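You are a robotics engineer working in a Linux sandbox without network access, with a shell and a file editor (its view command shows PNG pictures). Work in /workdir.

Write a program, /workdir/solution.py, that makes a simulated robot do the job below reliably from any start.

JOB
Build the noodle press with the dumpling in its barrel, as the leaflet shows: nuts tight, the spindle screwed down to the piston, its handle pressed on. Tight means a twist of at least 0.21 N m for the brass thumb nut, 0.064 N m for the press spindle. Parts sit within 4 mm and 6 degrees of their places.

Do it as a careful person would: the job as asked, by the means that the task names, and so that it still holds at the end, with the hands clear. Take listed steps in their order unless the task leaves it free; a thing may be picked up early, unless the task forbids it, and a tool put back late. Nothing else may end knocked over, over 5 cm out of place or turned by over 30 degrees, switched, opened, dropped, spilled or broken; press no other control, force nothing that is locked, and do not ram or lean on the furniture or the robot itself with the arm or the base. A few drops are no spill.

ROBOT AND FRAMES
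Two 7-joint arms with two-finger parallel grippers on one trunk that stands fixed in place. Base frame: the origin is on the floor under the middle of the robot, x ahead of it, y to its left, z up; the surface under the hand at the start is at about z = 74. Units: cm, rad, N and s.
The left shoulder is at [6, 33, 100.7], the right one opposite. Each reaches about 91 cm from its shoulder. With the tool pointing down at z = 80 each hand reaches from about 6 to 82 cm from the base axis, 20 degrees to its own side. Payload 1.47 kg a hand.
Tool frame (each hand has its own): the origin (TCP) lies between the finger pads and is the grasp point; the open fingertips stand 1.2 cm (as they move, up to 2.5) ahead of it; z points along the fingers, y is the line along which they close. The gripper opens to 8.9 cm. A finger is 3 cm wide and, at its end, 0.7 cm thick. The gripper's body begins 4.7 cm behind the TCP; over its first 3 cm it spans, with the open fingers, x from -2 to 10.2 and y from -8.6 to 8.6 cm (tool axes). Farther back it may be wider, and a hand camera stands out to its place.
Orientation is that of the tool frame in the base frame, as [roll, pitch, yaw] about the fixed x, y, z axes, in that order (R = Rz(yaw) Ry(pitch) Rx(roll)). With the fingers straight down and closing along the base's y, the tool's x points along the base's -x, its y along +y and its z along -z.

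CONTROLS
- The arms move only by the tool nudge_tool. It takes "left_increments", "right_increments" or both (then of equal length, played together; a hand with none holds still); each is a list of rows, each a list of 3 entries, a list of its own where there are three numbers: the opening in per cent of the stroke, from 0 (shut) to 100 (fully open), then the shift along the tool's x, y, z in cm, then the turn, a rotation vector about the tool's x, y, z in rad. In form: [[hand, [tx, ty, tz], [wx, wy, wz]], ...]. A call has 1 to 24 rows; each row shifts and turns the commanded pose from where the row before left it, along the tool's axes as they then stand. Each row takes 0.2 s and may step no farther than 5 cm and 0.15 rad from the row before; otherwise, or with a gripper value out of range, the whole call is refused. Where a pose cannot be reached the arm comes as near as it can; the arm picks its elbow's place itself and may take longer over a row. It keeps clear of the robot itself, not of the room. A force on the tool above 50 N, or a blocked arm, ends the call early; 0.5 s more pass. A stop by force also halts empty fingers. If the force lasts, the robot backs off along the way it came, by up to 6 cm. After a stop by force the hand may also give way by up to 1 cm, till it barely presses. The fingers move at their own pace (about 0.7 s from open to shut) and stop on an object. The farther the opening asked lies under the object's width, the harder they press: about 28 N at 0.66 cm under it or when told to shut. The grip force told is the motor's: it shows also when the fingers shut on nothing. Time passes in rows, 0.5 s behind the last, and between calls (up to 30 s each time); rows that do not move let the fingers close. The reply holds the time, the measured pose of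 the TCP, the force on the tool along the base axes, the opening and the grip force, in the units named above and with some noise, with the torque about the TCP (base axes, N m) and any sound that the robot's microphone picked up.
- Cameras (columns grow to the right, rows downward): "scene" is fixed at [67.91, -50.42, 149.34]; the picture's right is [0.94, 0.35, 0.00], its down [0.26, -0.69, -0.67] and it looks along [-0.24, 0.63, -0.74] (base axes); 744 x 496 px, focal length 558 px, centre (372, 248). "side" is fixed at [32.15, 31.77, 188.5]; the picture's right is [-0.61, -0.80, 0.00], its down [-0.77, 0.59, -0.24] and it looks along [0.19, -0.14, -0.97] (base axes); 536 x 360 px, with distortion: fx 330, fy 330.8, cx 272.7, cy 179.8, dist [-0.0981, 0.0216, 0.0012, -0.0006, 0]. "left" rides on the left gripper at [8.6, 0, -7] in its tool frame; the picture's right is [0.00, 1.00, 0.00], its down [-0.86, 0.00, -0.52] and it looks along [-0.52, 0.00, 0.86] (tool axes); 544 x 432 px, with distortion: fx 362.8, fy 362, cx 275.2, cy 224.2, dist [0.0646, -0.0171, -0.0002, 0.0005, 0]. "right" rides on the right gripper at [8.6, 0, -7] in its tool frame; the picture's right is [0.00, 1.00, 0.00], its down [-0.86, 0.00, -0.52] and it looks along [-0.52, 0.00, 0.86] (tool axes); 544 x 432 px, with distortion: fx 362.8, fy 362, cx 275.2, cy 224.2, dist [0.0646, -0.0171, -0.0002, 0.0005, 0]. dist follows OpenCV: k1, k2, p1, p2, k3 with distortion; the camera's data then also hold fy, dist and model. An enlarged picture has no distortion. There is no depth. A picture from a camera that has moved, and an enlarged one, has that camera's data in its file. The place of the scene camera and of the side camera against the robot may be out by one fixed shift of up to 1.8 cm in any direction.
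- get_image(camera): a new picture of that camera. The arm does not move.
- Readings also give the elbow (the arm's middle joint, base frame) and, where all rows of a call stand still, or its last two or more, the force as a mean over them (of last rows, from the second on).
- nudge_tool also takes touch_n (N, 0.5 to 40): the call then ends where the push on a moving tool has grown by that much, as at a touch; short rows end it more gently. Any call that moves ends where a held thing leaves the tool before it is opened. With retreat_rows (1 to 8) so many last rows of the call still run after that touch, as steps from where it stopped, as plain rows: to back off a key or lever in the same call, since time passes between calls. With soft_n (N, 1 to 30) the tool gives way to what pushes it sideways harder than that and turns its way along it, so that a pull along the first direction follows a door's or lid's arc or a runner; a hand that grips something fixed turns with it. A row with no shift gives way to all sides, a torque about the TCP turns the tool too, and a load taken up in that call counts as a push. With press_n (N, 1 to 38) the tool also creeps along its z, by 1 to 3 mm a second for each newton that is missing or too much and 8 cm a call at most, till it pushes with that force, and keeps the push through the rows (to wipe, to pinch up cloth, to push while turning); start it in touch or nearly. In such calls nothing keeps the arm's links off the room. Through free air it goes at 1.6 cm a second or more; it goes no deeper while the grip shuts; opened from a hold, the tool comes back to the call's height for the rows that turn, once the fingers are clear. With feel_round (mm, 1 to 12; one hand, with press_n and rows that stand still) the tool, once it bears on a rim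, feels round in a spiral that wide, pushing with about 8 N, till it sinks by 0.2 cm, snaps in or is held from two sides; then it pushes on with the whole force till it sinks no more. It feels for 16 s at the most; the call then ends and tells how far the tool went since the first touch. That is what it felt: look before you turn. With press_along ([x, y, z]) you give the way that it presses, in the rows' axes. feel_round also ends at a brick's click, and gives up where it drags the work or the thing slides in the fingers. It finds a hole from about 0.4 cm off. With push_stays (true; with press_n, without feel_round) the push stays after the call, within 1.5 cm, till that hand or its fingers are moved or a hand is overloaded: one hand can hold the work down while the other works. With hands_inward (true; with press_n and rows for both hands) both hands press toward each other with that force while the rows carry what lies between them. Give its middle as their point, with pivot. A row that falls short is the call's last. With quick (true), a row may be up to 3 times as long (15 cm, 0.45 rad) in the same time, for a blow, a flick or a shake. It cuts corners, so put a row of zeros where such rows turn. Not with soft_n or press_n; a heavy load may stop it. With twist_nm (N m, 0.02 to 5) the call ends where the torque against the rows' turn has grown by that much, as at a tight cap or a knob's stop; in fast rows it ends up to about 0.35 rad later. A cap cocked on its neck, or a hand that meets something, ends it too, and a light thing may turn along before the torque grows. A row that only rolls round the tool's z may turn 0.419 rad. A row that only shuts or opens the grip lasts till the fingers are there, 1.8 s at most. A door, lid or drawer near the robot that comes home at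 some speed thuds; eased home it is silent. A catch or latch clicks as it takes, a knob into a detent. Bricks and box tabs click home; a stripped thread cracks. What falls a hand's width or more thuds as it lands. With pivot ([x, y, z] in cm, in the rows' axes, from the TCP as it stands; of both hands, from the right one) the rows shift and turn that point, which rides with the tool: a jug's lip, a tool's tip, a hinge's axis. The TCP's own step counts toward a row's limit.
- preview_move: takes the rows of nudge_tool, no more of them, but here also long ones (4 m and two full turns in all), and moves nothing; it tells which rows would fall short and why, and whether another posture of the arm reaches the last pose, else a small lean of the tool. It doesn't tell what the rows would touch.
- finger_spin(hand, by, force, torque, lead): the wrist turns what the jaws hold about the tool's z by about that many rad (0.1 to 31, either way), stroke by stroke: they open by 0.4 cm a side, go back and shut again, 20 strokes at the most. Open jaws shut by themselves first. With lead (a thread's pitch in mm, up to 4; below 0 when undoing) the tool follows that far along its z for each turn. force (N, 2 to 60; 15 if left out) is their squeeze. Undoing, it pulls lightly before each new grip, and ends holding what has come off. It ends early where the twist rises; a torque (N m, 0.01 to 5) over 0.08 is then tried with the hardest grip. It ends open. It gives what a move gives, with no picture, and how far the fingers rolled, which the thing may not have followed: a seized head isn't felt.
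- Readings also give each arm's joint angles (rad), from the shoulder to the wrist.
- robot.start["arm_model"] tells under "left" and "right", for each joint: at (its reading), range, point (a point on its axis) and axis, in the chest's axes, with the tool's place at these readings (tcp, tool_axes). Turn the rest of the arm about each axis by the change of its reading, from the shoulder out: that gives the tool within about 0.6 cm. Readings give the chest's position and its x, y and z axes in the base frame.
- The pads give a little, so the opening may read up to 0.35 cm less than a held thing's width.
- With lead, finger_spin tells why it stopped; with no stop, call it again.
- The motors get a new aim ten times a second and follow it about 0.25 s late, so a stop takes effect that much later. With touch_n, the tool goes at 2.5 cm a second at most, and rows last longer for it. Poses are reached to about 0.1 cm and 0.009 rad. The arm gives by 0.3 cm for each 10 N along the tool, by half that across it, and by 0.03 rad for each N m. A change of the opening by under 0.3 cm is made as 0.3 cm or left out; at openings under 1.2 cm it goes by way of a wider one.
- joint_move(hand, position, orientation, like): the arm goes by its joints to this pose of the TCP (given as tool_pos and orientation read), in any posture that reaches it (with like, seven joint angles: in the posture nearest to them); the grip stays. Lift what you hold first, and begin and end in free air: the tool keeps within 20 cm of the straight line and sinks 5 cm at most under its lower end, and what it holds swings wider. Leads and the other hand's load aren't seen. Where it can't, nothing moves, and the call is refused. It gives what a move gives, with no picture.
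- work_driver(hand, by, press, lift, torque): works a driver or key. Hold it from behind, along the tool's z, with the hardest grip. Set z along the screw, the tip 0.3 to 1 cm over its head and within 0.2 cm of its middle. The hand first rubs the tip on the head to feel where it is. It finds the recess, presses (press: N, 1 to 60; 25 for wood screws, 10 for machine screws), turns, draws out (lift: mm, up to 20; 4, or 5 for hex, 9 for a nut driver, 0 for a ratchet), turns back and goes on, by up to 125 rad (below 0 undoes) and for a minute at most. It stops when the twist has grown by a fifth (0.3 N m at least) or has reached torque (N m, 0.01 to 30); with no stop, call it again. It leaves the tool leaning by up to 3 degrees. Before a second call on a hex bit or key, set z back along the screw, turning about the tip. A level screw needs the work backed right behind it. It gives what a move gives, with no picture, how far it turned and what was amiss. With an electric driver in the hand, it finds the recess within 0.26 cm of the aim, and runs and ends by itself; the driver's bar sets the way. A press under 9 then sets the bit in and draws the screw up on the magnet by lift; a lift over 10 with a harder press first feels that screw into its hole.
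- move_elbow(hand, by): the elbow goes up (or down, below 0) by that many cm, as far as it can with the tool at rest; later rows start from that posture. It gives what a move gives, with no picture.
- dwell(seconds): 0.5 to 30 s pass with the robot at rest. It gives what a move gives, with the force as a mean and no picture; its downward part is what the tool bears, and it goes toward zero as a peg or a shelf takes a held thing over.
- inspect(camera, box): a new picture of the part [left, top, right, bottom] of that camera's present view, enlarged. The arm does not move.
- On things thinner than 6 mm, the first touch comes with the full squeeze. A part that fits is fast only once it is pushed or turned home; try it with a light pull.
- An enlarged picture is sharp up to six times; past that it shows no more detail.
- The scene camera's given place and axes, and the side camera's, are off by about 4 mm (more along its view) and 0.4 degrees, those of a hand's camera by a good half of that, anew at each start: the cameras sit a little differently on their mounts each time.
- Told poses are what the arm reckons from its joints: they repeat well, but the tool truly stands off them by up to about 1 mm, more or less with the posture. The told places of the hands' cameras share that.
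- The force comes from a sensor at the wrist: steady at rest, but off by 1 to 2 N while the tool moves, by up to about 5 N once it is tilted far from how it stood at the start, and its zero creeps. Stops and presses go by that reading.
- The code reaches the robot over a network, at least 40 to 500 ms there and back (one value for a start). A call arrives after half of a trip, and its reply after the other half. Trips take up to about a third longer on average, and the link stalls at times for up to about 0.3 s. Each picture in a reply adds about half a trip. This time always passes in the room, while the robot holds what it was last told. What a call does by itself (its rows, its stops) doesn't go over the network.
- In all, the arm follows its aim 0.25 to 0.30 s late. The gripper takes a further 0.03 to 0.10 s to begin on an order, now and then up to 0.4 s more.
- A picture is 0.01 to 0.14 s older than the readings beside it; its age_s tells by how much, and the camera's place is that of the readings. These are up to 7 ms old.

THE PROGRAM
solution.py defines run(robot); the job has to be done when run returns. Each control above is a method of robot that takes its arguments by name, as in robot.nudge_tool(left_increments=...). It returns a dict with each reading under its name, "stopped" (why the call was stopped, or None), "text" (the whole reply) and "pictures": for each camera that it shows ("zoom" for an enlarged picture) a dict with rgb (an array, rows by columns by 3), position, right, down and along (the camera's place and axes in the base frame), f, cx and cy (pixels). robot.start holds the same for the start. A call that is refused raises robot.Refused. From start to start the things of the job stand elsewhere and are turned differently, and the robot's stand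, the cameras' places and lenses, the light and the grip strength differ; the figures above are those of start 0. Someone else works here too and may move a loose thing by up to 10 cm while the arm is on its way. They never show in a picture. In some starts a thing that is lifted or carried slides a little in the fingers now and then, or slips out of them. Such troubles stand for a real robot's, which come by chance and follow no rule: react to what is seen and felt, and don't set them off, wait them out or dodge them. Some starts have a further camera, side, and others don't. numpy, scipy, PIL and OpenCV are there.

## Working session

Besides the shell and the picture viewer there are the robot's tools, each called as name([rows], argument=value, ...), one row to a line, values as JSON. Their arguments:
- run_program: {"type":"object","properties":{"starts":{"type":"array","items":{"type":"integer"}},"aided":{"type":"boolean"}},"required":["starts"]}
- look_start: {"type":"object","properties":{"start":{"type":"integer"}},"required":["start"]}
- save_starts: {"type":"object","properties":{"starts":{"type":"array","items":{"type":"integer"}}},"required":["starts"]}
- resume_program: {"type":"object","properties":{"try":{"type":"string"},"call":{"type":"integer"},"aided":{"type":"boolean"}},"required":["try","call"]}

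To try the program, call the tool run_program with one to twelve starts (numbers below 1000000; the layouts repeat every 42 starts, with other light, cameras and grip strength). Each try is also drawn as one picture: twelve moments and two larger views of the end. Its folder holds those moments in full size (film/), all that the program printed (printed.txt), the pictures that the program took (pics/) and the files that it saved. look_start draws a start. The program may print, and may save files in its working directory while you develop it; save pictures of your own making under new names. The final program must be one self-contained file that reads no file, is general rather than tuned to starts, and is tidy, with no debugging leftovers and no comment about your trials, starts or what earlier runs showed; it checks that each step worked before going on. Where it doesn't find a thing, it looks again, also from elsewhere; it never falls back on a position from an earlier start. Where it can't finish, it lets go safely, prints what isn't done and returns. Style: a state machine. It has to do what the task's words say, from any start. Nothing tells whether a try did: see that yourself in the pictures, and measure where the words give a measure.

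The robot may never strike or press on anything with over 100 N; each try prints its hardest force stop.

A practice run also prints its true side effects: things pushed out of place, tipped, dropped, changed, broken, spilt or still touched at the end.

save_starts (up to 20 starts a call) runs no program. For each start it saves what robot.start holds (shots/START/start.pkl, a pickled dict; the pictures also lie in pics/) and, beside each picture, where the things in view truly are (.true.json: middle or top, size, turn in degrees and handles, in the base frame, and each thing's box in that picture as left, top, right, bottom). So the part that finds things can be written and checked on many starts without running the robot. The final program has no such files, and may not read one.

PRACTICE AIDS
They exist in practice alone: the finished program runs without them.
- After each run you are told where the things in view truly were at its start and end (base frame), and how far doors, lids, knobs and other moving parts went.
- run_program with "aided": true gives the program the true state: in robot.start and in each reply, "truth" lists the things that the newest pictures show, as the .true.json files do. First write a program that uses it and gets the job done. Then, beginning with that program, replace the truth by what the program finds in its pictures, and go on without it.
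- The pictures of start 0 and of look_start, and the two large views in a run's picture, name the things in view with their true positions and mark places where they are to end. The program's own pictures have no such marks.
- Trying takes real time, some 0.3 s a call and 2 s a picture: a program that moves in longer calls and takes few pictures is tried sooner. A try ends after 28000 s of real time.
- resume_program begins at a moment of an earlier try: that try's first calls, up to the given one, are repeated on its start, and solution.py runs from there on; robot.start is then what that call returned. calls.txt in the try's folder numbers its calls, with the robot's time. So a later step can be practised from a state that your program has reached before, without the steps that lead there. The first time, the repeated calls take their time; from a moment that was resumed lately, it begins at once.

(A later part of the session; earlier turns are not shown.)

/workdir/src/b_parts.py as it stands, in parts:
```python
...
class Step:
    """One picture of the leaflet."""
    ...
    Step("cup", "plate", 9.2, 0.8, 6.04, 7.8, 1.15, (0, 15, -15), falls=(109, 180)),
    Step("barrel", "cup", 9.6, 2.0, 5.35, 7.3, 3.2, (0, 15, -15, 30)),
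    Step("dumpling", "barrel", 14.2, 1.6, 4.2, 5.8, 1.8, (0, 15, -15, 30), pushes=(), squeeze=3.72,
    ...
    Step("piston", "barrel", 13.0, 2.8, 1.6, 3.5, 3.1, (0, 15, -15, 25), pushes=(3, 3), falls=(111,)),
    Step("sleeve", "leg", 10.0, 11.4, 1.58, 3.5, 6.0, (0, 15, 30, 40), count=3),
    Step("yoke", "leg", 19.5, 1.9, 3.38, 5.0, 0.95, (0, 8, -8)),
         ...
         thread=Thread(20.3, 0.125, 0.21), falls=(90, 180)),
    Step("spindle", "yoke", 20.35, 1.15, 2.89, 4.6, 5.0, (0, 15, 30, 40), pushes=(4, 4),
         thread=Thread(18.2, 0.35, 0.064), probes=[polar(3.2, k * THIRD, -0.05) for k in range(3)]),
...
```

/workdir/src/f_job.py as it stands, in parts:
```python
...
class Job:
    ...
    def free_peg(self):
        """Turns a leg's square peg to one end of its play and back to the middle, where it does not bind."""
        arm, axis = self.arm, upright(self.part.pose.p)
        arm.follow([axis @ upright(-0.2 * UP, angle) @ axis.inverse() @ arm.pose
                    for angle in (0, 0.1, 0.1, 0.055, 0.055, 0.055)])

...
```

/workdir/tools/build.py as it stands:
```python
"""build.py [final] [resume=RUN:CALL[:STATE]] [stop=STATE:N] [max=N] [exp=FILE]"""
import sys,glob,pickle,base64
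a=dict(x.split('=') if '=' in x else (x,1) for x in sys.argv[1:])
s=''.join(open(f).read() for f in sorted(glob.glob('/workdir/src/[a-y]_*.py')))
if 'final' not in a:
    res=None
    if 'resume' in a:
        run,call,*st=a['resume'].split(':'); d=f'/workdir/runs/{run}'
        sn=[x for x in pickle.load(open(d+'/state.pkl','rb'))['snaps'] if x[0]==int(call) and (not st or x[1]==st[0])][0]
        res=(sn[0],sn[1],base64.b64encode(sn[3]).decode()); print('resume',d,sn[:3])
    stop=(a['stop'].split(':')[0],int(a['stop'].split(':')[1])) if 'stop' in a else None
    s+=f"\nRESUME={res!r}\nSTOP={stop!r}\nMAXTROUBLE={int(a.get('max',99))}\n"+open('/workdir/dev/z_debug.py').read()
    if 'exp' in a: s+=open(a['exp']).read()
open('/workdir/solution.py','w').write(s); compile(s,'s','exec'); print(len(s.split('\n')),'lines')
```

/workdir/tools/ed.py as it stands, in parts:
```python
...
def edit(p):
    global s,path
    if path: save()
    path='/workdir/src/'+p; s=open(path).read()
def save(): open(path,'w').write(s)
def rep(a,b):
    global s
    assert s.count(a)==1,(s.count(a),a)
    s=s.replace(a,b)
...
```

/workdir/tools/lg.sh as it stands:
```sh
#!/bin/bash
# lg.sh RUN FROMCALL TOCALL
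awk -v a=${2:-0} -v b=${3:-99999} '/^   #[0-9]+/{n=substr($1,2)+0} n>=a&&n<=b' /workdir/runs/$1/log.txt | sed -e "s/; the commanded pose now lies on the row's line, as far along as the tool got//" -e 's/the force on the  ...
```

```bash
cd /workdir && ls runs | cut -d_ -f1 | uniq -c | tr '\n' ' '; cat dev/x_drop.py; cat dev/x8.py; cat /tmp/x8.py
```

```text
      1 004       1 005       1 006       1 007       1 008       1 009       1 010       1 011       1 012       1 013       1 014       1 015       1 016       1 017       1 018       1 019       1 020       1 021       1 022       1 023       1 024       1 026       4 027       4 028       4 029       6 030       1 031      12 032      12 033      12 034       1 035       1 036       1 037       1 038       1 039       1 040      12 041       6 042       5 043       2 044      10 045       1 046      12 047       1 048       1 049       1 050      10 051      12 052 
# drop injection
PATIENCE = 4
_X = dict(rng=None, seen=set(), armed=None)
_CH = dict(dish=0.5, plate=0.5, cup=0.6, dumpling=0.7, piston=0.8, yoke=0.5, nut=0.7, handle=1.0)
_route0 = route
_travel0 = Job.travel
def _travel(self, arm, goal, **options):
    if _X['rng'] is None: _X['rng'] = np.random.default_rng(int(abs(self.link.robot.start['right_tool_pos'][0]) * 1000 + self.link.reply['clock'] * 10))
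    rng, key = _X['rng'], len(self.todo)
    if _D['state'] is State.ALIGN and arm.load and key not in _X['seen']:
        _X['seen'].add(key)
        if rng.random() < _CH.get(self.step.kind, 0):
            way = route(arm, goal, self.scene); stops = [arm.pose, *way]
            poses = [p for a, b in zip(stops, way) for p in arm.between(a, b, 4.0)]
            k = int(rng.integers(0, max(1, int(len(poses) * 0.85))))
            steps = [a.inverse() @ b for a, b in zip([arm.pose, *poses], poses)]
            rows = [[100 * (arm.asked if i < k else min(STROKE, arm.width + 1.0)) / STROKE, s.p.tolist(), rotvec(s.R).tolist()] for i, s in enumerate(steps[:k + 3])]
            while rows:
                n = len(rows) - 20 if len(rows) > 24 else 24
                arm.call('nudge_tool', **{arm.hand + '_increments': rows[:n]}); rows = rows[n:]
            arm.grip(0)
            self.link.call('get_image', camera='scene')
            at = (poses[min(k + 1, len(poses) - 1)] @ arm.hold).p
            T = [(t['centre'], t.get('tilt')) for t in self.link.reply.get('truth', []) if t['name'].endswith(self.step.kind)]
            print(f"DROP {self.step.kind} call {_D['n']} from {at.round(0)} press {self.scene.press[0].pose.p[:2].round(0)} -> {T}")
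            raise Trouble('dropped')
    return _travel0(self, arm, goal, **options)
Job.travel = _travel
_screw0 = Job.screw
Job.screw = lambda self: self.done() if self.step.kind == 'nut' else _screw0(self)
_give0 = Job.give_up
def _give(self):
    print('GAVE UP', self.step.kind)
    if self.step.kind in ('dish', 'dumpling', 'nut') and not self.arm.load and self.part in self.scene.loose:
        self.scene.loose.remove(self.part); self.scene.holders.append(self.part); return self.done()
    return _give0(self)
Job.give_up = _give
_search0 = Job.search
def _search(self):
    r = _search0(self); print(f"   found {self.part.middle.round(1)} tilt {self.part.pose.tilt * 57.3:.0f} (call {_D['n']})"); return r
Job.search = _search

def experiment(job):
    import json
    arm, step, link = job.arm, job.step, job.link
    rng = np.random.default_rng(int(link.reply['clock'] * 1000))
    out = open('exp.txt', 'w')
    def truth():
        T = link.reply.get('truth', [])
        f = [t for t in T if t['name'].endswith('foot')]
        if not f: return None
        f = f[0]; near = [t for t in T if t['name'].split()[-1] in ('dish', 'leg') and np.hypot(*(np.array(t['centre']) - f['centre'])[:2]) < 10]
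        near.sort(key=lambda t: t['name'])
        return [round(link.reply['clock'], 1)] + [[*t['centre'], t['yaw'], t['tilt']] for t in [f] + near]
    def fpose(T): return upright([*T[1][:2], 74], rad(T[1][3]))
    link.call('get_image', camera='scene'); T0 = truth()
    F0, seat0 = fpose(T0), arm.pose
    tip0 = tip = arm.load.pose.p.copy(); arm.load = None
    try:
      for k in range(97):
        v = k % 4; rec = dict(k=k, v=v, lean=job.plan.take.lean)
        if k:
            T = truth()
            if not T or len(T) < 4: link.call('get_image', camera='scene'); T = truth()
            if len(T) < 4 or T[3][4] > 3 or T[1][4] > 0: break
            M = fpose(T) @ F0.inverse(); seat = M @ seat0; tip = M(tip0); near = seat @ Pose(-step.back * UP)
            arm.follow([*arm.between(arm.pose, near), *arm.between(near, seat, 2.5), seat, seat])
            arm.grip(0)
            if arm.width < 0.5: break
            seat = arm.pose
            d = np.r_[rng.normal(0, 0.05, 2), 0]; r = rng.normal(0, [0.005, 0.005, 0.02]); rec['d'], rec['r'] = d.round(2).tolist(), (r * 57.3).round(1).tolist()
            goal = Pose(tip + d, rot(r)) @ Pose(-tip) @ seat
            arm.follow([seat + 0.9 * UP, goal + 0.9 * UP, goal + 0.3 * UP]); rec['stop'] = arm.creep(-1.0 * UP, 4, 0.1)
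            rec['dz'] = round(arm.pose.p[2] - seat.p[2], 2)
        rec['f0'], rec['t0'], rec['T0'] = arm.reading('ft_force'), arm.reading('ft_torque'), truth()
        here, axis = arm.pose, upright(tip)
        def turned(a, dz): return axis @ upright(dz * UP, a) @ axis.inverse() @ here
        if v == 0: way = [turned(0, -0.2), turned(0.1, -0.2), turned(0.1, -0.2), turned(0.055, -0.2)]
        if v == 1: way = [turned(0.1, 0), turned(0.1, 0), turned(0.055, 0)]
        if v == 2: way = [turned(0.1, -0.1), turned(0.1, -0.1)]
        if v == 3: way = [turned(0, -0.3), turned(0, -0.6)]
        arm.follow(way + way[-1:] * 2)
        rec['f'], rec['t'] = arm.reading('ft_force'), arm.reading('ft_torque')
        S = [truth()]
        arm.asked = 5.5
        arm.follow([arm.pose, arm.pose, *arm.between(arm.pose, arm.pose @ Pose(-step.back * UP), 2.5)]); S.append(truth())
        for _ in range(12):
            if S[-1] and S[-2] and S[-1][1:3] == S[-2][1:3]: break
            link.call('dwell', seconds=0.5); S.append(truth())
        rec['S'] = S
        print(json.dumps(rec), file=out, flush=True)
    except Trouble as e: print(e)
    print('cycles', k, 'clock', link.reply['clock'])
import json,glob,numpy as np,collections
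R=[]
for f in sorted(glob.glob('/workdir/runs/045_*/exp.txt')):
    for line in open(f):
        r=json.loads(line); S=r['S']
        if any(s is None or len(s)<4 for s in S) or not r['k']: continue
        F=np.array([s[1] for s in S]); D=np.array([s[2] for s in S]); Lg=np.array([s[3] for s in S])
        mv=np.hypot(*(F[-1,:2]-F[0,:2])); bad=Lg[-1,4]>3 or Lg[-1,2]>85.7
        r['ev']=mv>0.2 or abs(F[-1,3]-F[0,3])>1.5 or bad; r['run']=f.split('/')[-2][9:]
        r['yaw0']=(Lg[0,3]-F[0,3]+45)%90-45; r['yaw1']=(Lg[-1,3]-F[-1,3]+45)%90-45; r['tilt0']=Lg[0,4]; r['z0']=Lg[0,2]; r['n']=len(S)
        r['dishmv']=abs(D[-1,3]-D[0,3])>0.5
        r['S1']=np.hypot(*(F[1,:2]-F[0,:2])); r['mv']=mv
        R.append(r)
def tab(name,key,sel=lambda r:True):
    c=collections.defaultdict(lambda:[0,0])
    for r in R:
        if sel(r): k=key(r); c[k][0]+=int(r['ev']); c[k][1]+=1
    print(name,' '.join(f'{k}:{a}/{b}' for k,(a,b) in sorted(c.items())))
tab('v',lambda r:r['v']); tab('v,yaw0',lambda r:(r['v'],int(r['yaw0'])));tab('v,yaw1',lambda r:(r['v'],int(r['yaw1']))); tab('yaw1',lambda r:int(r['yaw1'])); tab('tilt0',lambda r:int(r['tilt0'])); tab('z0',lambda r:float(r['z0']))
tab('ryaw',lambda r:int(round(r['r'][2]))); tab('rtilt',lambda r:round(float(np.hypot(*r['r'][:2]))*5)/5); tab('d',lambda r:round(float(np.hypot(*r['d'][:2]))*30))
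tab('run',lambda r:r['run']); tab('v,tilt',lambda r:(r['v'],int(r['tilt0']))); tab('flat',lambda r:round(float(np.hypot(*r['f'][:2]))*2)/2); tab('tz',lambda r:round(r['t'][2]*50))
tab('n',lambda r:r['n']); tab('dish',lambda r:bool(r['dishmv']))
tab('yaw0|v03',lambda r:int(r['yaw0']),lambda r:r['v'] in(0,3))
```

```bash
cd /workdir && python3 /tmp/x8.py | cut -c1-600; bash tools/lg.sh 052_start102 70 100 | cut -c1-220
```

```text
v 0:4/168 1:6/173 2:11/171 3:10/170
v,yaw0 (0, -2):0/1 (0, -1):0/50 (0, 0):4/112 (0, 1):0/5 (1, -2):0/1 (1, -1):1/71 (1, 0):4/99 (1, 1):1/2 (2, 0):0/1 (2, 1):2/29 (2, 2):9/127 (2, 3):0/14 (3, -2):0/3 (3, -1):0/9 (3, 0):5/38 (3, 1):2/74 (3, 2):3/46
v,yaw1 (0, -1):0/40 (0, 0):3/121 (0, 1):1/7 (1, -1):2/48 (1, 0):4/124 (1, 1):0/1 (2, -2):0/1 (2, 0):11/21 (2, 1):0/61 (2, 2):0/81 (2, 3):0/7 (3, -2):0/3 (3, -1):0/7 (3, 0):8/58 (3, 1):2/76 (3, 2):0/26
yaw1 -2:0/4 -1:2/95 0:26/324 1:3/145 2:0/107 3:0/7
tilt0 0:20/377 1:10/303 2:1/2
z0 85.4:0/16 85.5:31/666
ryaw -4:0/1 -3:1/7 -2:2/56 -1:4/138 0:14/251 1:4/155 2:5/66 3:1/8
rtilt 0.0:4/55 0.2:8/182 0.4:13/294 0.6:3/108 0.8:2/40 1.0:1/3
d 0:2/46 1:9/200 2:14/273 3:4/117 4:1/37 5:1/8 7:0/1
run 10:3/96 17:4/48 18:4/96 20:4/96 23:2/71 26:3/29 27:4/86 33:5/77 7:2/83
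v,tilt (0, 0):2/91 (0, 1):1/76 (0, 2):1/1 (1, 0):5/95 (1, 1):1/78 (2, 0):9/104 (2, 1):2/67 (3, 0):4/87 (3, 1):6/82 (3, 2):0/1
flat 0.0:1/46 0.5:11/232 1.0:3/190 1.5:9/112 2.0:3/58 2.5:4/29 3.0:0/11 3.5:0/3 4.0:0/1
tz -6:0/2 -5:0/4 -4:0/17 -3:2/16 -2:8/92 -1:4/60 0:9/340 1:4/62 2:3/72 3:0/9 4:1/7 6:0/1
n 2:1/644 3:28/36 4:2/2
dish False:5/653 True:26/29
yaw0|v03 -2:0/4 -1:0/59 0:9/150 1:2/79 2:3/46
 #70 [172.1] L nudge 3 p[69.75 -1.82 98.65] f[0.7 0.7 -0.1] t[-0.11 0.09 -0.07] w5.49 g0.1 q[0.5 1.35 -0.63] 
 track leg d[-0.01 -0.01 0.] r[0. 0. 0.] -> [72.21 -6.03 74.5] yaw 0.0 like 0.77
GRASP leg call 71 t 172 
 #72 [177.3] L nudge 19 {touch_n: 7} p[72.02 -5.58 91.23] f[1.2 0.4 0.3] t[-0.04 0.17 -0.09] w5.49 g0.0 q[0.45 1.2 -0.6] 
 #73 [178.7] L nudge 1 p[72. -5.6 91.2] f[0.9 0.6 0.] t[-0.1 0.12 -0.07] w0.81 g27.8 q[0.45 1.2 -0.6] 
 #74 [180.5] L nudge 5 p[71.97 -5.6 94.74] f[0.9 0.3 -1.7] t[-0.05 0.12 -0.07] w0.81 g28.1 q[0.45 1.16 -0.59] 
ALIGN leg call 74 t 180 
 #75 [185.0] L nudge 18 p[51.95 28.81 99.48] f[0.6 -0.9 -2.] t[0.14 0.05 0.07] w0.81 g27.4 q[0.01 2.2 1.66] 
 track leg d[-0.07 -0.07 -0.03] r[-0.14 0.16 0.] -> [52.13 29.24 82.75] yaw 120.3 like 0.64
 track foot+ d[0.01 0.02 -0.] r[0. 0. 0.01] -> [61.19 19.98 74.] yaw -0.1 like 0.82
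 #77 [191.4] L nudge 24 {touch_n: 7} p[57.48 25.84 97.04] f[0. -1. -2.6] t[0.18 -0.04 0.04] w0.81 g28.5 q[0.02 2.01 1.7] 
 #78 [193.5] L nudge 6 {touch_n: 7} p[57.52 25.87 94.84] f[0.1 -1. -2.1] t[0.16 0. 0.06] w0.81 g28.4 q[0.02 2.04 1.74] 
 track leg d[0.05 -0.02 0.02] r[-0.15 0.05 -0.] -> [57.82 26.18 78.14] yaw 120.2 like 0.59
SEAT leg call 79 t 194 
 #80 [195.2] L nudge 2 {touch_n: 7} p[57.37 25.87 94.42] f[0.1 -0.8 -2.3] t[0.15 -0.01 0.05] w0.81 g27.9 q[0.01 2.05 1.73] 
 #81 [199.2] L nudge 16 {touch_n: 5} p[57.34 25.87 92.86] f[0.4 -0.8 -2.] t[0.14 0.03 0.06] w0.81 g28.2 q[0.01 2.07 1.76] 
 #82 [202.0] L nudge 14 {touch_n: 4} p[57.35 25.83 92.22] f[0. -0.8 -0.4] t[0.15 0. 0.05] w0.81 g28.0 q[0.01 2.08 1.77] stopped in row 10 : TOUCH
 #83 [204.0] L nudge 6 p[57.36 25.76 92.23] f[0.3 -1.4 2.6] t[0.23 0. 0.08] w0.81 g28.1 q[0.01 2.05 1.81] 
 gap 0.02
RELEASE leg call 83 t 204 
 #84 [207.2] L nudge 6 p[55.33 21.97 99.58] f[0.2 -0.8 -1.1] t[0.19 -0.02 0.05] w5.52 g0.1 q[0.07 1.95 1.77] 
CHECK leg call 84 t 207 
 #86 [209.5] L nudge 5 p[59.17 21.32 109.61] f[0.4 -1.3 -0.8] t[0.23 0.02 0.06] w5.52 g0.1 q[0.06 1.45 1.74] 
 track foot+ d[-0.23 0.72 -0.] r[0. 0. 4.86] -> [60.96 20.7 74.] yaw 4.8 like 0.52
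 jump foot [-0.23 0.72 -0.] in CHECK (call 87)
 track leg d[0.32 0.35 -0.15] r[3.24 -4. -0.01] -> [57.17 26.96 75.35] yaw 124.8 like 0.44
TROUBLE it is not in its place
RECOVER leg call 87 t 210 
SEARCH leg call 87 t 210 
 #88 [212.5] L nudge 1 p[59.15 21.33 109.57] f[0.2 -1.2 -1.] t[0.22 0. 0.05] w8.87 g0.1 q[0.06 1.45 1.74] 
 #89 [214.5] L nudge 6 p[60.48 33.59 105.13] f[0. 0. -0.4] t[0.02 -0.01 0.] w8.87 g0.0 q[-0.05 1.62 1.19] 
 #91 [219.7] L nudge 20 p[58.55 18.98 105.24] f[0.2 0.3 0.4] t[-0.04 0.04 0.] w8.87 g0.0 q[0.14 1.63 -1.18] 
 #93 [223.7] L nudge 14 p[53.75 26.98 104.08] f[0.8 -0.2 -0.4] t[0.03 0.06 0.01] w8.87 g0.0 q[0.21 2.37 -0.09] 
 track leg d[0.65 -0.29 1.19] r[-1. -3.83 -0.01] -> [57.22 26.4 76.59] yaw -0.0 like 0.36
 jump leg [0.65 -0.29 1.19] in SEARCH (call 94)
 track leg d[0.01 0.01 -0.] r[0.05 -0.07 -0.] -> [57.23 26.41 76.58] yaw -0.0 like 0.38
 track leg d[0. 0. 0.] r[0. 0. 0.] -> [58.07 14.59 75.4] yaw 0.0 like 0.00
 track leg d[0. 0. 0.] r[0. 0. 0.] -> [69.44 40.61 74.4] yaw 0.0 like 0.00
 track leg d[0. 0. 0.] r[0. 0. 0.] -> [57.5 32.07 74.4] yaw 0.0 like 0.00
 track leg d[0. 0. 0.] r[0. 0. 0.] -> [42.6 11.3 74.] yaw 0.0 like 0.00
 track leg d[-0.11 -0.1 1.05] r[0. -0.25 0.] -> [56.74 26.51 76.55] yaw 124.8 like 0.35
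 jump leg [-0.11 -0.1 1.05] in SEARCH (call 94)
 #95 [227.8] R nudge 1 p[44.08 -58.97 109.84] f[0.3 0.1 -0.1] t[-0.01 0.05 0.01] w8.87 g0.0 q[-0.38 1.72 0.02] 
 #96 [230.8] L nudge 11 p[43.8 58.96 109.88] f[-0.2 0. 0.2] t[0. -0.03 0.01] w8.87 g0.1 q[-0.14 1.74 0.] 
 #97 [235.6] R nudge 20 p[59.48 -3.49 105.13] f[0.1 0.4 -0.2] t[-0.05 0.02 0.01] w8.87 g0.0 q[0.16 1.27 -1.15] 
 #99 [240.9] R nudge 20 p[65.02 -17.28 105.15] f[0.3 0.3 0.] t[-0.03 0.05 -0.01] w8.87 g0.0 q[-0.23 1.27 1.13] 
```

```bash
cd /workdir && grep -h "" /dev/null; for d in runs/03[2-4]_* runs/041_* runs/047_* runs/052_*; do grep -H "jump \(sleeve\|spindle\|leg\|piston\|barrel\|cup\|handle\|yoke\|plate\|nut\|dish\).* in \(ALIGN\|PUT_DOWN\)" $d/log.txt | sed 's#runs/##; s#/log.txt##'; grep -H "^GAUGE" $d/log.txt | sed 's#runs/##; s#/log.txt##'; done; bash tools/lg.sh 052_start100 620 628 | cut -c1-200
```

```text
032_start12:GAUGE leg call 75 t 184 
032_start12:GAUGE leg call 132 t 310 
034_start16:GAUGE leg call 61 t 139 
041_start38:GAUGE leg call 120 t 272 
052_start100:  jump barrel [-0.07 -0.03 -2.57] in PUT_DOWN (call 209)
 #620 [1243.9] R nudge 3 p[69.78 -20.3 87.64] f[0. 0.3 0.] t[-0.05 -0.02 -0.01] w4.56 g0.0 q[-0.39 1.67 1.39] 
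 track spindle d[-0.02 -0.01 0.] r[0. 0. 0.] -> [72.28 -22.92 74.5] yaw 0.0 like 0.90
GRASP spindle call 621 t 1244 
 #622 [1247.6] R nudge 14 {touch_n: 7} p[71.9 -22.62 82.32] f[0.1 0.1 0.] t[-0.01 0.01 0.] w4.56 g0.0 q[-0.38 1.63 1.38] 
 #623 [1249.2] R nudge 1 p[71.95 -22.61 82.47] f[-0.1 -0.1 2.4] t[-0.03 -0.02 -0.02] w2.88 g27.8 q[-0.38 1.62 1.37] 
 #624 [1251.0] R nudge 5 p[71.94 -22.58 85.9] f[-0.1 0.2 0.] t[-0.02 -0.02 -0.01] w0.0 g16.9 q[-0.38 1.61 1.34] stopped in row 5 : the held thing left the tool
TROUBLE it is not in the fingers
RECOVER spindle call 624 t 1251 
 #625 [1253.2] R nudge 6 p[69.74 -20.43 91.02] f[0. 0.4 -0.3] t[-0.09 0. -0.03] w4.6 g0.1 q[-0.39 1.65 1.35] 
SEARCH spindle call 625 t 1253 
 #626 [1254.5] R nudge 1 p[69.81 -20.48 91.09] f[0. 0.1 -0.1] t[-0.03 0. -0.01] w8.88 g0.0 q[-0.39 1.64 1.35] 
 #627 [1258.2] R nudge 15 p[66.04 -28.83 104.99] f[0.6 0.5 0.3] t[-0.08 0.08 0.01] w8.88 g0.2 q[0.04 1.91 -1.27] 
```

```bash
cd /workdir && python3 - <<'E'
import glob,re,os,collections
n=collections.Counter()
for d in sorted(glob.glob('runs/0[345]*')):
    r=int(os.path.basename(d)[:3])
    if r not in (32,33,34,41,47,52) or not os.path.exists(d+'/log.txt'): continue
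    st=''
    for l in open(d+'/log.txt'):
        if re.match(r'^[A-Z_]+ ',l) and not l.startswith('TROUBLE'): st=l.split()
        m=re.match(r'\s+gap (-?[\d.]+)',l)
        if m:
            n[st[1]]+=1
            if abs(float(m.group(1)))>0.4: print(os.path.basename(d),st[1],st[3],'gap',m.group(1))
        m=re.match(r'\s+track (\w+) d\[([^\]]*)\]',l)
        if m and st and st[0] in('ALIGN','PUT_DOWN') and m.group(1)==st[1]:
            v=[float(x) for x in m.group(2).split()]
            if v[2]<-0.3: print(os.path.basename(d),st[1],st[3],'seen slide',v)
print(n)
E
```

```text
032_start11 dumpling 206 seen slide [-0.07, -0.09, -0.52]
032_start12 sleeve 304 seen slide [-0.02, -0.01, -1.41]
032_start15 yoke 323 seen slide [0.0, 0.04, -0.66]
032_start2 barrel 167 seen slide [-0.02, -0.03, -0.66]
041_start29 plate 124 seen slide [0.05, -0.09, -0.34]
041_start29 barrel 167 seen slide [0.05, 0.04, -0.45]
041_start34 barrel 186 gap 0.47
047_start86 cup 157 seen slide [-0.01, -0.01, -0.47]
047_start93 sleeve 222 seen slide [0.08, -0.07, -2.61]
047_start93 sleeve 226 gap 0.55
047_start94 barrel 168 seen slide [-0.02, 0.07, -0.42]
052_start100 barrel 207 seen slide [-0.07, -0.03, -2.57]
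Counter({'leg': 164, 'sleeve': 126, 'nut': 124, 'dish': 72, 'plate': 44, 'cup': 44, 'barrel': 43, 'dumpling': 42, 'piston': 42, 'yoke': 42, 'spindle': 41, 'handle': 41})
```

```bash
cd /workdir && cp -r src /tmp/src_052 && cat tools/plan42.py && PYTHONPATH=tools:$PYTHONPATH python3 - <<'E'
from ed import *
edit('src/b_parts.py')
rep('Step("barrel", "cup", 9.6, 2.0, 5.35, 7.3, 3.2,','Step("barrel", "cup", 9.6, 2.0, 5.35, 7.3, 2.6,')
rep('1.58, 3.5, 6.0, (0, 15, 30, 40)','1.58, 3.5, 5.3, (0, 15, 30, 40)')
rep('2.89, 4.6, 5.0, (0, 15, 30, 40)','2.89, 4.6, 4.1, (0, 15, 30, 40)')
save()
edit('src/f_job.py')
rep('(0, 0.1, 0.1, 0.055, 0.055, 0.055)','(0, 0.1, 0.1, 0.043, 0.043, 0.043)')
save()
E
python3 tools/build.py; diff -r /tmp/src_052 src
```

```text
import sys; sys.path.insert(0,'/workdir/tools')
from vis import *
class FakeRobot:
    class Refused(Exception): pass
    def __init__(s,n): s.start=pickle.load(open(f'/workdir/shots/{n}/start.pkl','rb'))
def setup(n):
    B=world(n); link=Link(FakeRobot(n)); link.reply=dict(link.reply); arms=[Arm(link,h) for h in('left','right')]
    sc=Scene(); sc.press=[b for b in B if b.kind=='foot']; sc.loose=[b for b in B if b.kind!='foot']
    f=sc.press[0].pose; f.R=rot(wrap(f.yaw,THIRD)*UP)
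    legs=sorted([b for b in B if b.kind=='leg'],key=lambda b:b.pose.p[1]); ty=wrap(heading(legs[2].pose.p-legs[0].pose.p)-math.pi/2)
    for dy in (-31.4,32.5):
        P=upright([*(f.p[:2]),0],ty)@Pose([-1.4,dy,0]); sc.trays.append(Tray(P(np.array([[-16.9,-19.5,0],[16.9,-19.5,0],[16.9,19.5,0],[-16.9,19.5,0]]))[:,:2]))
    sc.holders=[Body('holder',upright([*b.pose.p[:2],TRAY])) for b in B if b.kind in('leg','spindle','sleeve')]
    return link,arms,sc
def put(arm,pose,w=None):
    r=arm.link.reply; r[arm.hand+'_tool_pos']=pose.p; r[arm.hand+'_orientation']=Rotation.from_matrix(pose.R).as_euler('xyz')
    if w is not None: r[arm.hand+'_width']=w
    if arm.load: arm.load.pose=pose@arm.hold
def go(arm,goal,sc):
    t=time.time(); a=arm.pose; way=route(arm,goal,sc); put(arm,goal)
    return f"{sum(norm(p.p-q.p) for p,q in zip([a]+way,way)):.0f}cm/{time.time()-t:.1f}s"
if __name__=='__main__':
  for n in map(int,sys.argv[1:]):
    link,arms,sc=setup(n); print('== start',n,sc.press[0].pose.p,{k:sum(b.kind==k for b in sc.loose) for k in STEPS if sum(b.kind==k for b in sc.loose)!=STEPS[k].count})
    for a in arms: put(a,a.parking)
    for step in LEAFLET:
      for k in range(step.count):
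        try:
          part=min([b for b in sc.loose if b.kind==step.kind],key=lambda b:norm(b.pose.p-sc.press[0].pose.p))
          while 1:
            t=time.time(); pl=plan_for(arms,step,part,sc,[]); t=time.time()-t; a=pl.arm; place=pl.spot or sc.place(step)
            o=arms[a is arms[0]]; r0=go(o,o.parking,sc)
            put(a,a.pose,step.opening); r1=go(a,pl.take.near(part.pose)+4*UP,sc); put(a,part.pose@pl.take.pose,step.width); a.take(part)
            pts=sc.obstacles(part); g1=clearance(pts,a.pose,step.opening); s1=a.slack([a.pose])[0]; f1=math.degrees(a.turn(a.pose)); lo=lowest(a.pose,step.width)-TRAY
            put(a,a.pose+3.5*UP); r2=go(a,pl.tool(place)+((0 if pl.spot else step.entry)+3.5+step.sag)*UP,sc); put(a,pl.tool(place))
            print(f"{step.kind:9s}{a.hand:6s}lean {pl.take.lean:3d} turn {f1:5.0f} {math.degrees(a.turn(a.pose)):5.0f} gap {g1:.1f} {clearance(pts,a.pose,step.opening):.1f} slack {s1:.2f} {a.slack([a.pose])[0]:.2f} low {lo:.2f} plan {t:.1f}s {r0} {r1} {r2}", 'RELAY %s'%place.p.round() if pl.spot else '')
            a.load=None; put(a,pl.put.near(place),step.opening)
            if not pl.spot: break
          if step.thread:
            a,run=plan_strokes(arms,step,part.pose,sc.obstacles(part)); print('   strokes',a.hand,run[0].lean,len(run))
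            part.pose=part.pose+(step.thread.home-step.seat)*UP
        except Trouble as e:
          print('!!!',step.kind,e); 
          for a in arms: a.load=None; put(a,a.parking)
          part.pose=sc.place(step)
        if step.kind=='dumpling': part.pose=part.pose+-4.6*UP
        sc.loose.remove(part); sc.press.append(part)
1940 linesTraceback (most recent call last):
  File "<stdin>", line 2, in <module>
  File "/workdir/tools/ed.py", line 5, in edit
    path='/workdir/src/'+p; s=open(path).read()
                              ~~~~^^^^^^
FileNotFoundError: [Errno 2] No such file or directory: '/workdir/src/src/b_parts.py'
```

```bash
cd /workdir && (time python3 tools/plan42.py $(seq 0 41) > /tmp/plan_old.txt) 2>&1 | grep real & 
sleep 3; cd /workdir && PYTHONPATH=tools:$PYTHONPATH python3 - <<'E'
from ed import *
edit('b_parts.py')
rep('Step("barrel", "cup", 9.6, 2.0, 5.35, 7.3, 3.2,','Step("barrel", "cup", 9.6, 2.0, 5.35, 7.3, 2.6,')
rep('1.58, 3.5, 6.0, (0, 15, 30, 40)','1.58, 3.5, 5.3, (0, 15, 30, 40)')
rep('2.89, 4.6, 5.0, (0, 15, 30, 40)','2.89, 4.6, 4.1, (0, 15, 30, 40)')
save()
edit('f_job.py')
rep('(0, 0.1, 0.1, 0.055, 0.055, 0.055)','(0, 0.1, 0.1, 0.043, 0.043, 0.043)')
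save()
E
python3 tools/build.py; diff -r /tmp/src_052 src; head -12 tools/vis.py; (time python3 tools/plan42.py $(seq 0 41) > /tmp/plan_new.txt) 2>&1 | grep real; wait
```

```text
1940 lines
diff -r /tmp/src_052/b_parts.py src/b_parts.py
131c131
<     Step("barrel", "cup", 9.6, 2.0, 5.35, 7.3, 3.2, (0, 15, -15, 30)),
---
>     Step("barrel", "cup", 9.6, 2.0, 5.35, 7.3, 2.6, (0, 15, -15, 30)),
135c135
<     Step("sleeve", "leg", 10.0, 11.4, 1.58, 3.5, 6.0, (0, 15, 30, 40), count=3),
---
>     Step("sleeve", "leg", 10.0, 11.4, 1.58, 3.5, 5.3, (0, 15, 30, 40), count=3),
139c139
<     Step("spindle", "yoke", 20.35, 1.15, 2.89, 4.6, 5.0, (0, 15, 30, 40), pushes=(4, 4),
---
>     Step("spindle", "yoke", 20.35, 1.15, 2.89, 4.6, 4.1, (0, 15, 30, 40), pushes=(4, 4),
diff -r /tmp/src_052/f_job.py src/f_job.py
323c323
<                     for angle in (0, 0.1, 0.1, 0.055, 0.055, 0.055)])
---
>                     for angle in (0, 0.1, 0.1, 0.043, 0.043, 0.043)])
import sys,json,glob,os,time,importlib.util,pickle
import numpy as np,cv2
from PIL import Image
sys.path.insert(0,'/workdir/tools')
src=''.join(open(f).read() for f in sorted(glob.glob('/workdir/src/[a-y]_*.py')))
open('/tmp/sol_mod.py','w').write(src)
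sys.path.insert(0,'/tmp')
from sol_mod import *
import sol_mod as S
from mont import mont
np.set_printoptions(suppress=True,precision=3,linewidth=200)
CAMR=np.array([[0,1,0],[-0.8564,0,-0.5163],[-0.5163,0,0.8564]]).T
real	4m7.050s
real	4m4.798s
```

```bash
cd /workdir && python3 - <<'E'
import re,collections,numpy as np
for f in ('old','new'):
    T=open(f'/tmp/plan_{f}.txt').read()
    print(f,'fails',T.count('!!!'),'relays',T.count('RELAY'), collections.Counter(l.split()[0] for l in T.split('\n') if 'RELAY' in l))
    for k in ('barrel','sleeve','spindle'):
        R=[re.match(r'\w+\s+(\w+)\s+lean\s+(-?\d+) turn\s+(\S+)\s+(\S+) gap (\S+) (\S+) slack (\S+) (\S+)',l) for l in T.split('\n') if l.startswith(k)]
        A=np.array([[float(x) for x in m.groups()[1:]] for m in R])
        print(' ',k,dict(collections.Counter(A[:,0].tolist())),'gap take',np.percentile(A[:,3],[0,10,50]),'put',np.percentile(A[:,4],[0,10,50]),'slack',A[:,5].min(),A[:,6].min())
    print('  strokes',collections.Counter(l.split()[2] for l in T.split('\n') if 'strokes' in l))
E
grep -h '!!!' /tmp/plan_new.txt
```

```text
old fails 0 relays 5 Counter({'barrel': 5})
  barrel {15.0: 13, 0.0: 31, -15.0: 3} gap take [2.3 2.4 3. ] put [0.7 0.7 1.1] slack 0.34 0.49
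  sleeve {15.0: 33, 0.0: 89, 30.0: 4} gap take [1.7 3.  3. ] put [1.4 1.4 1.4] slack 0.43 0.41
  spindle {40.0: 3, 15.0: 22, 30.0: 13, 0.0: 4} gap take [3. 3. 3.] put [3. 3. 3.] slack 0.35 0.41
  strokes Counter({'0': 164, '15': 2, '5': 2})
new fails 0 relays 5 Counter({'barrel': 5})
  barrel {15.0: 7, 0.0: 31, -15.0: 9} gap take [2.   2.18 3.  ] put [0.2 0.2 1.1] slack 0.02 0.3
  sleeve {15.0: 35, 0.0: 89, 30.0: 2} gap take [2.8 3.  3. ] put [1.1 1.1 1.1] slack 0.43 0.4
  spindle {40.0: 3, 15.0: 22, 30.0: 13, 0.0: 4} gap take [2.2  2.51 2.7 ] put [3. 3. 3.] slack 0.36 0.39
  strokes Counter({'0': 164, '15': 2, '5': 2})
```

```bash
cd /workdir && sed -i 's/5.35, 7.3, 2.6,/5.35, 7.3, 3.2,/' src/b_parts.py && python3 tools/build.py
```

```text
1940 lines
```

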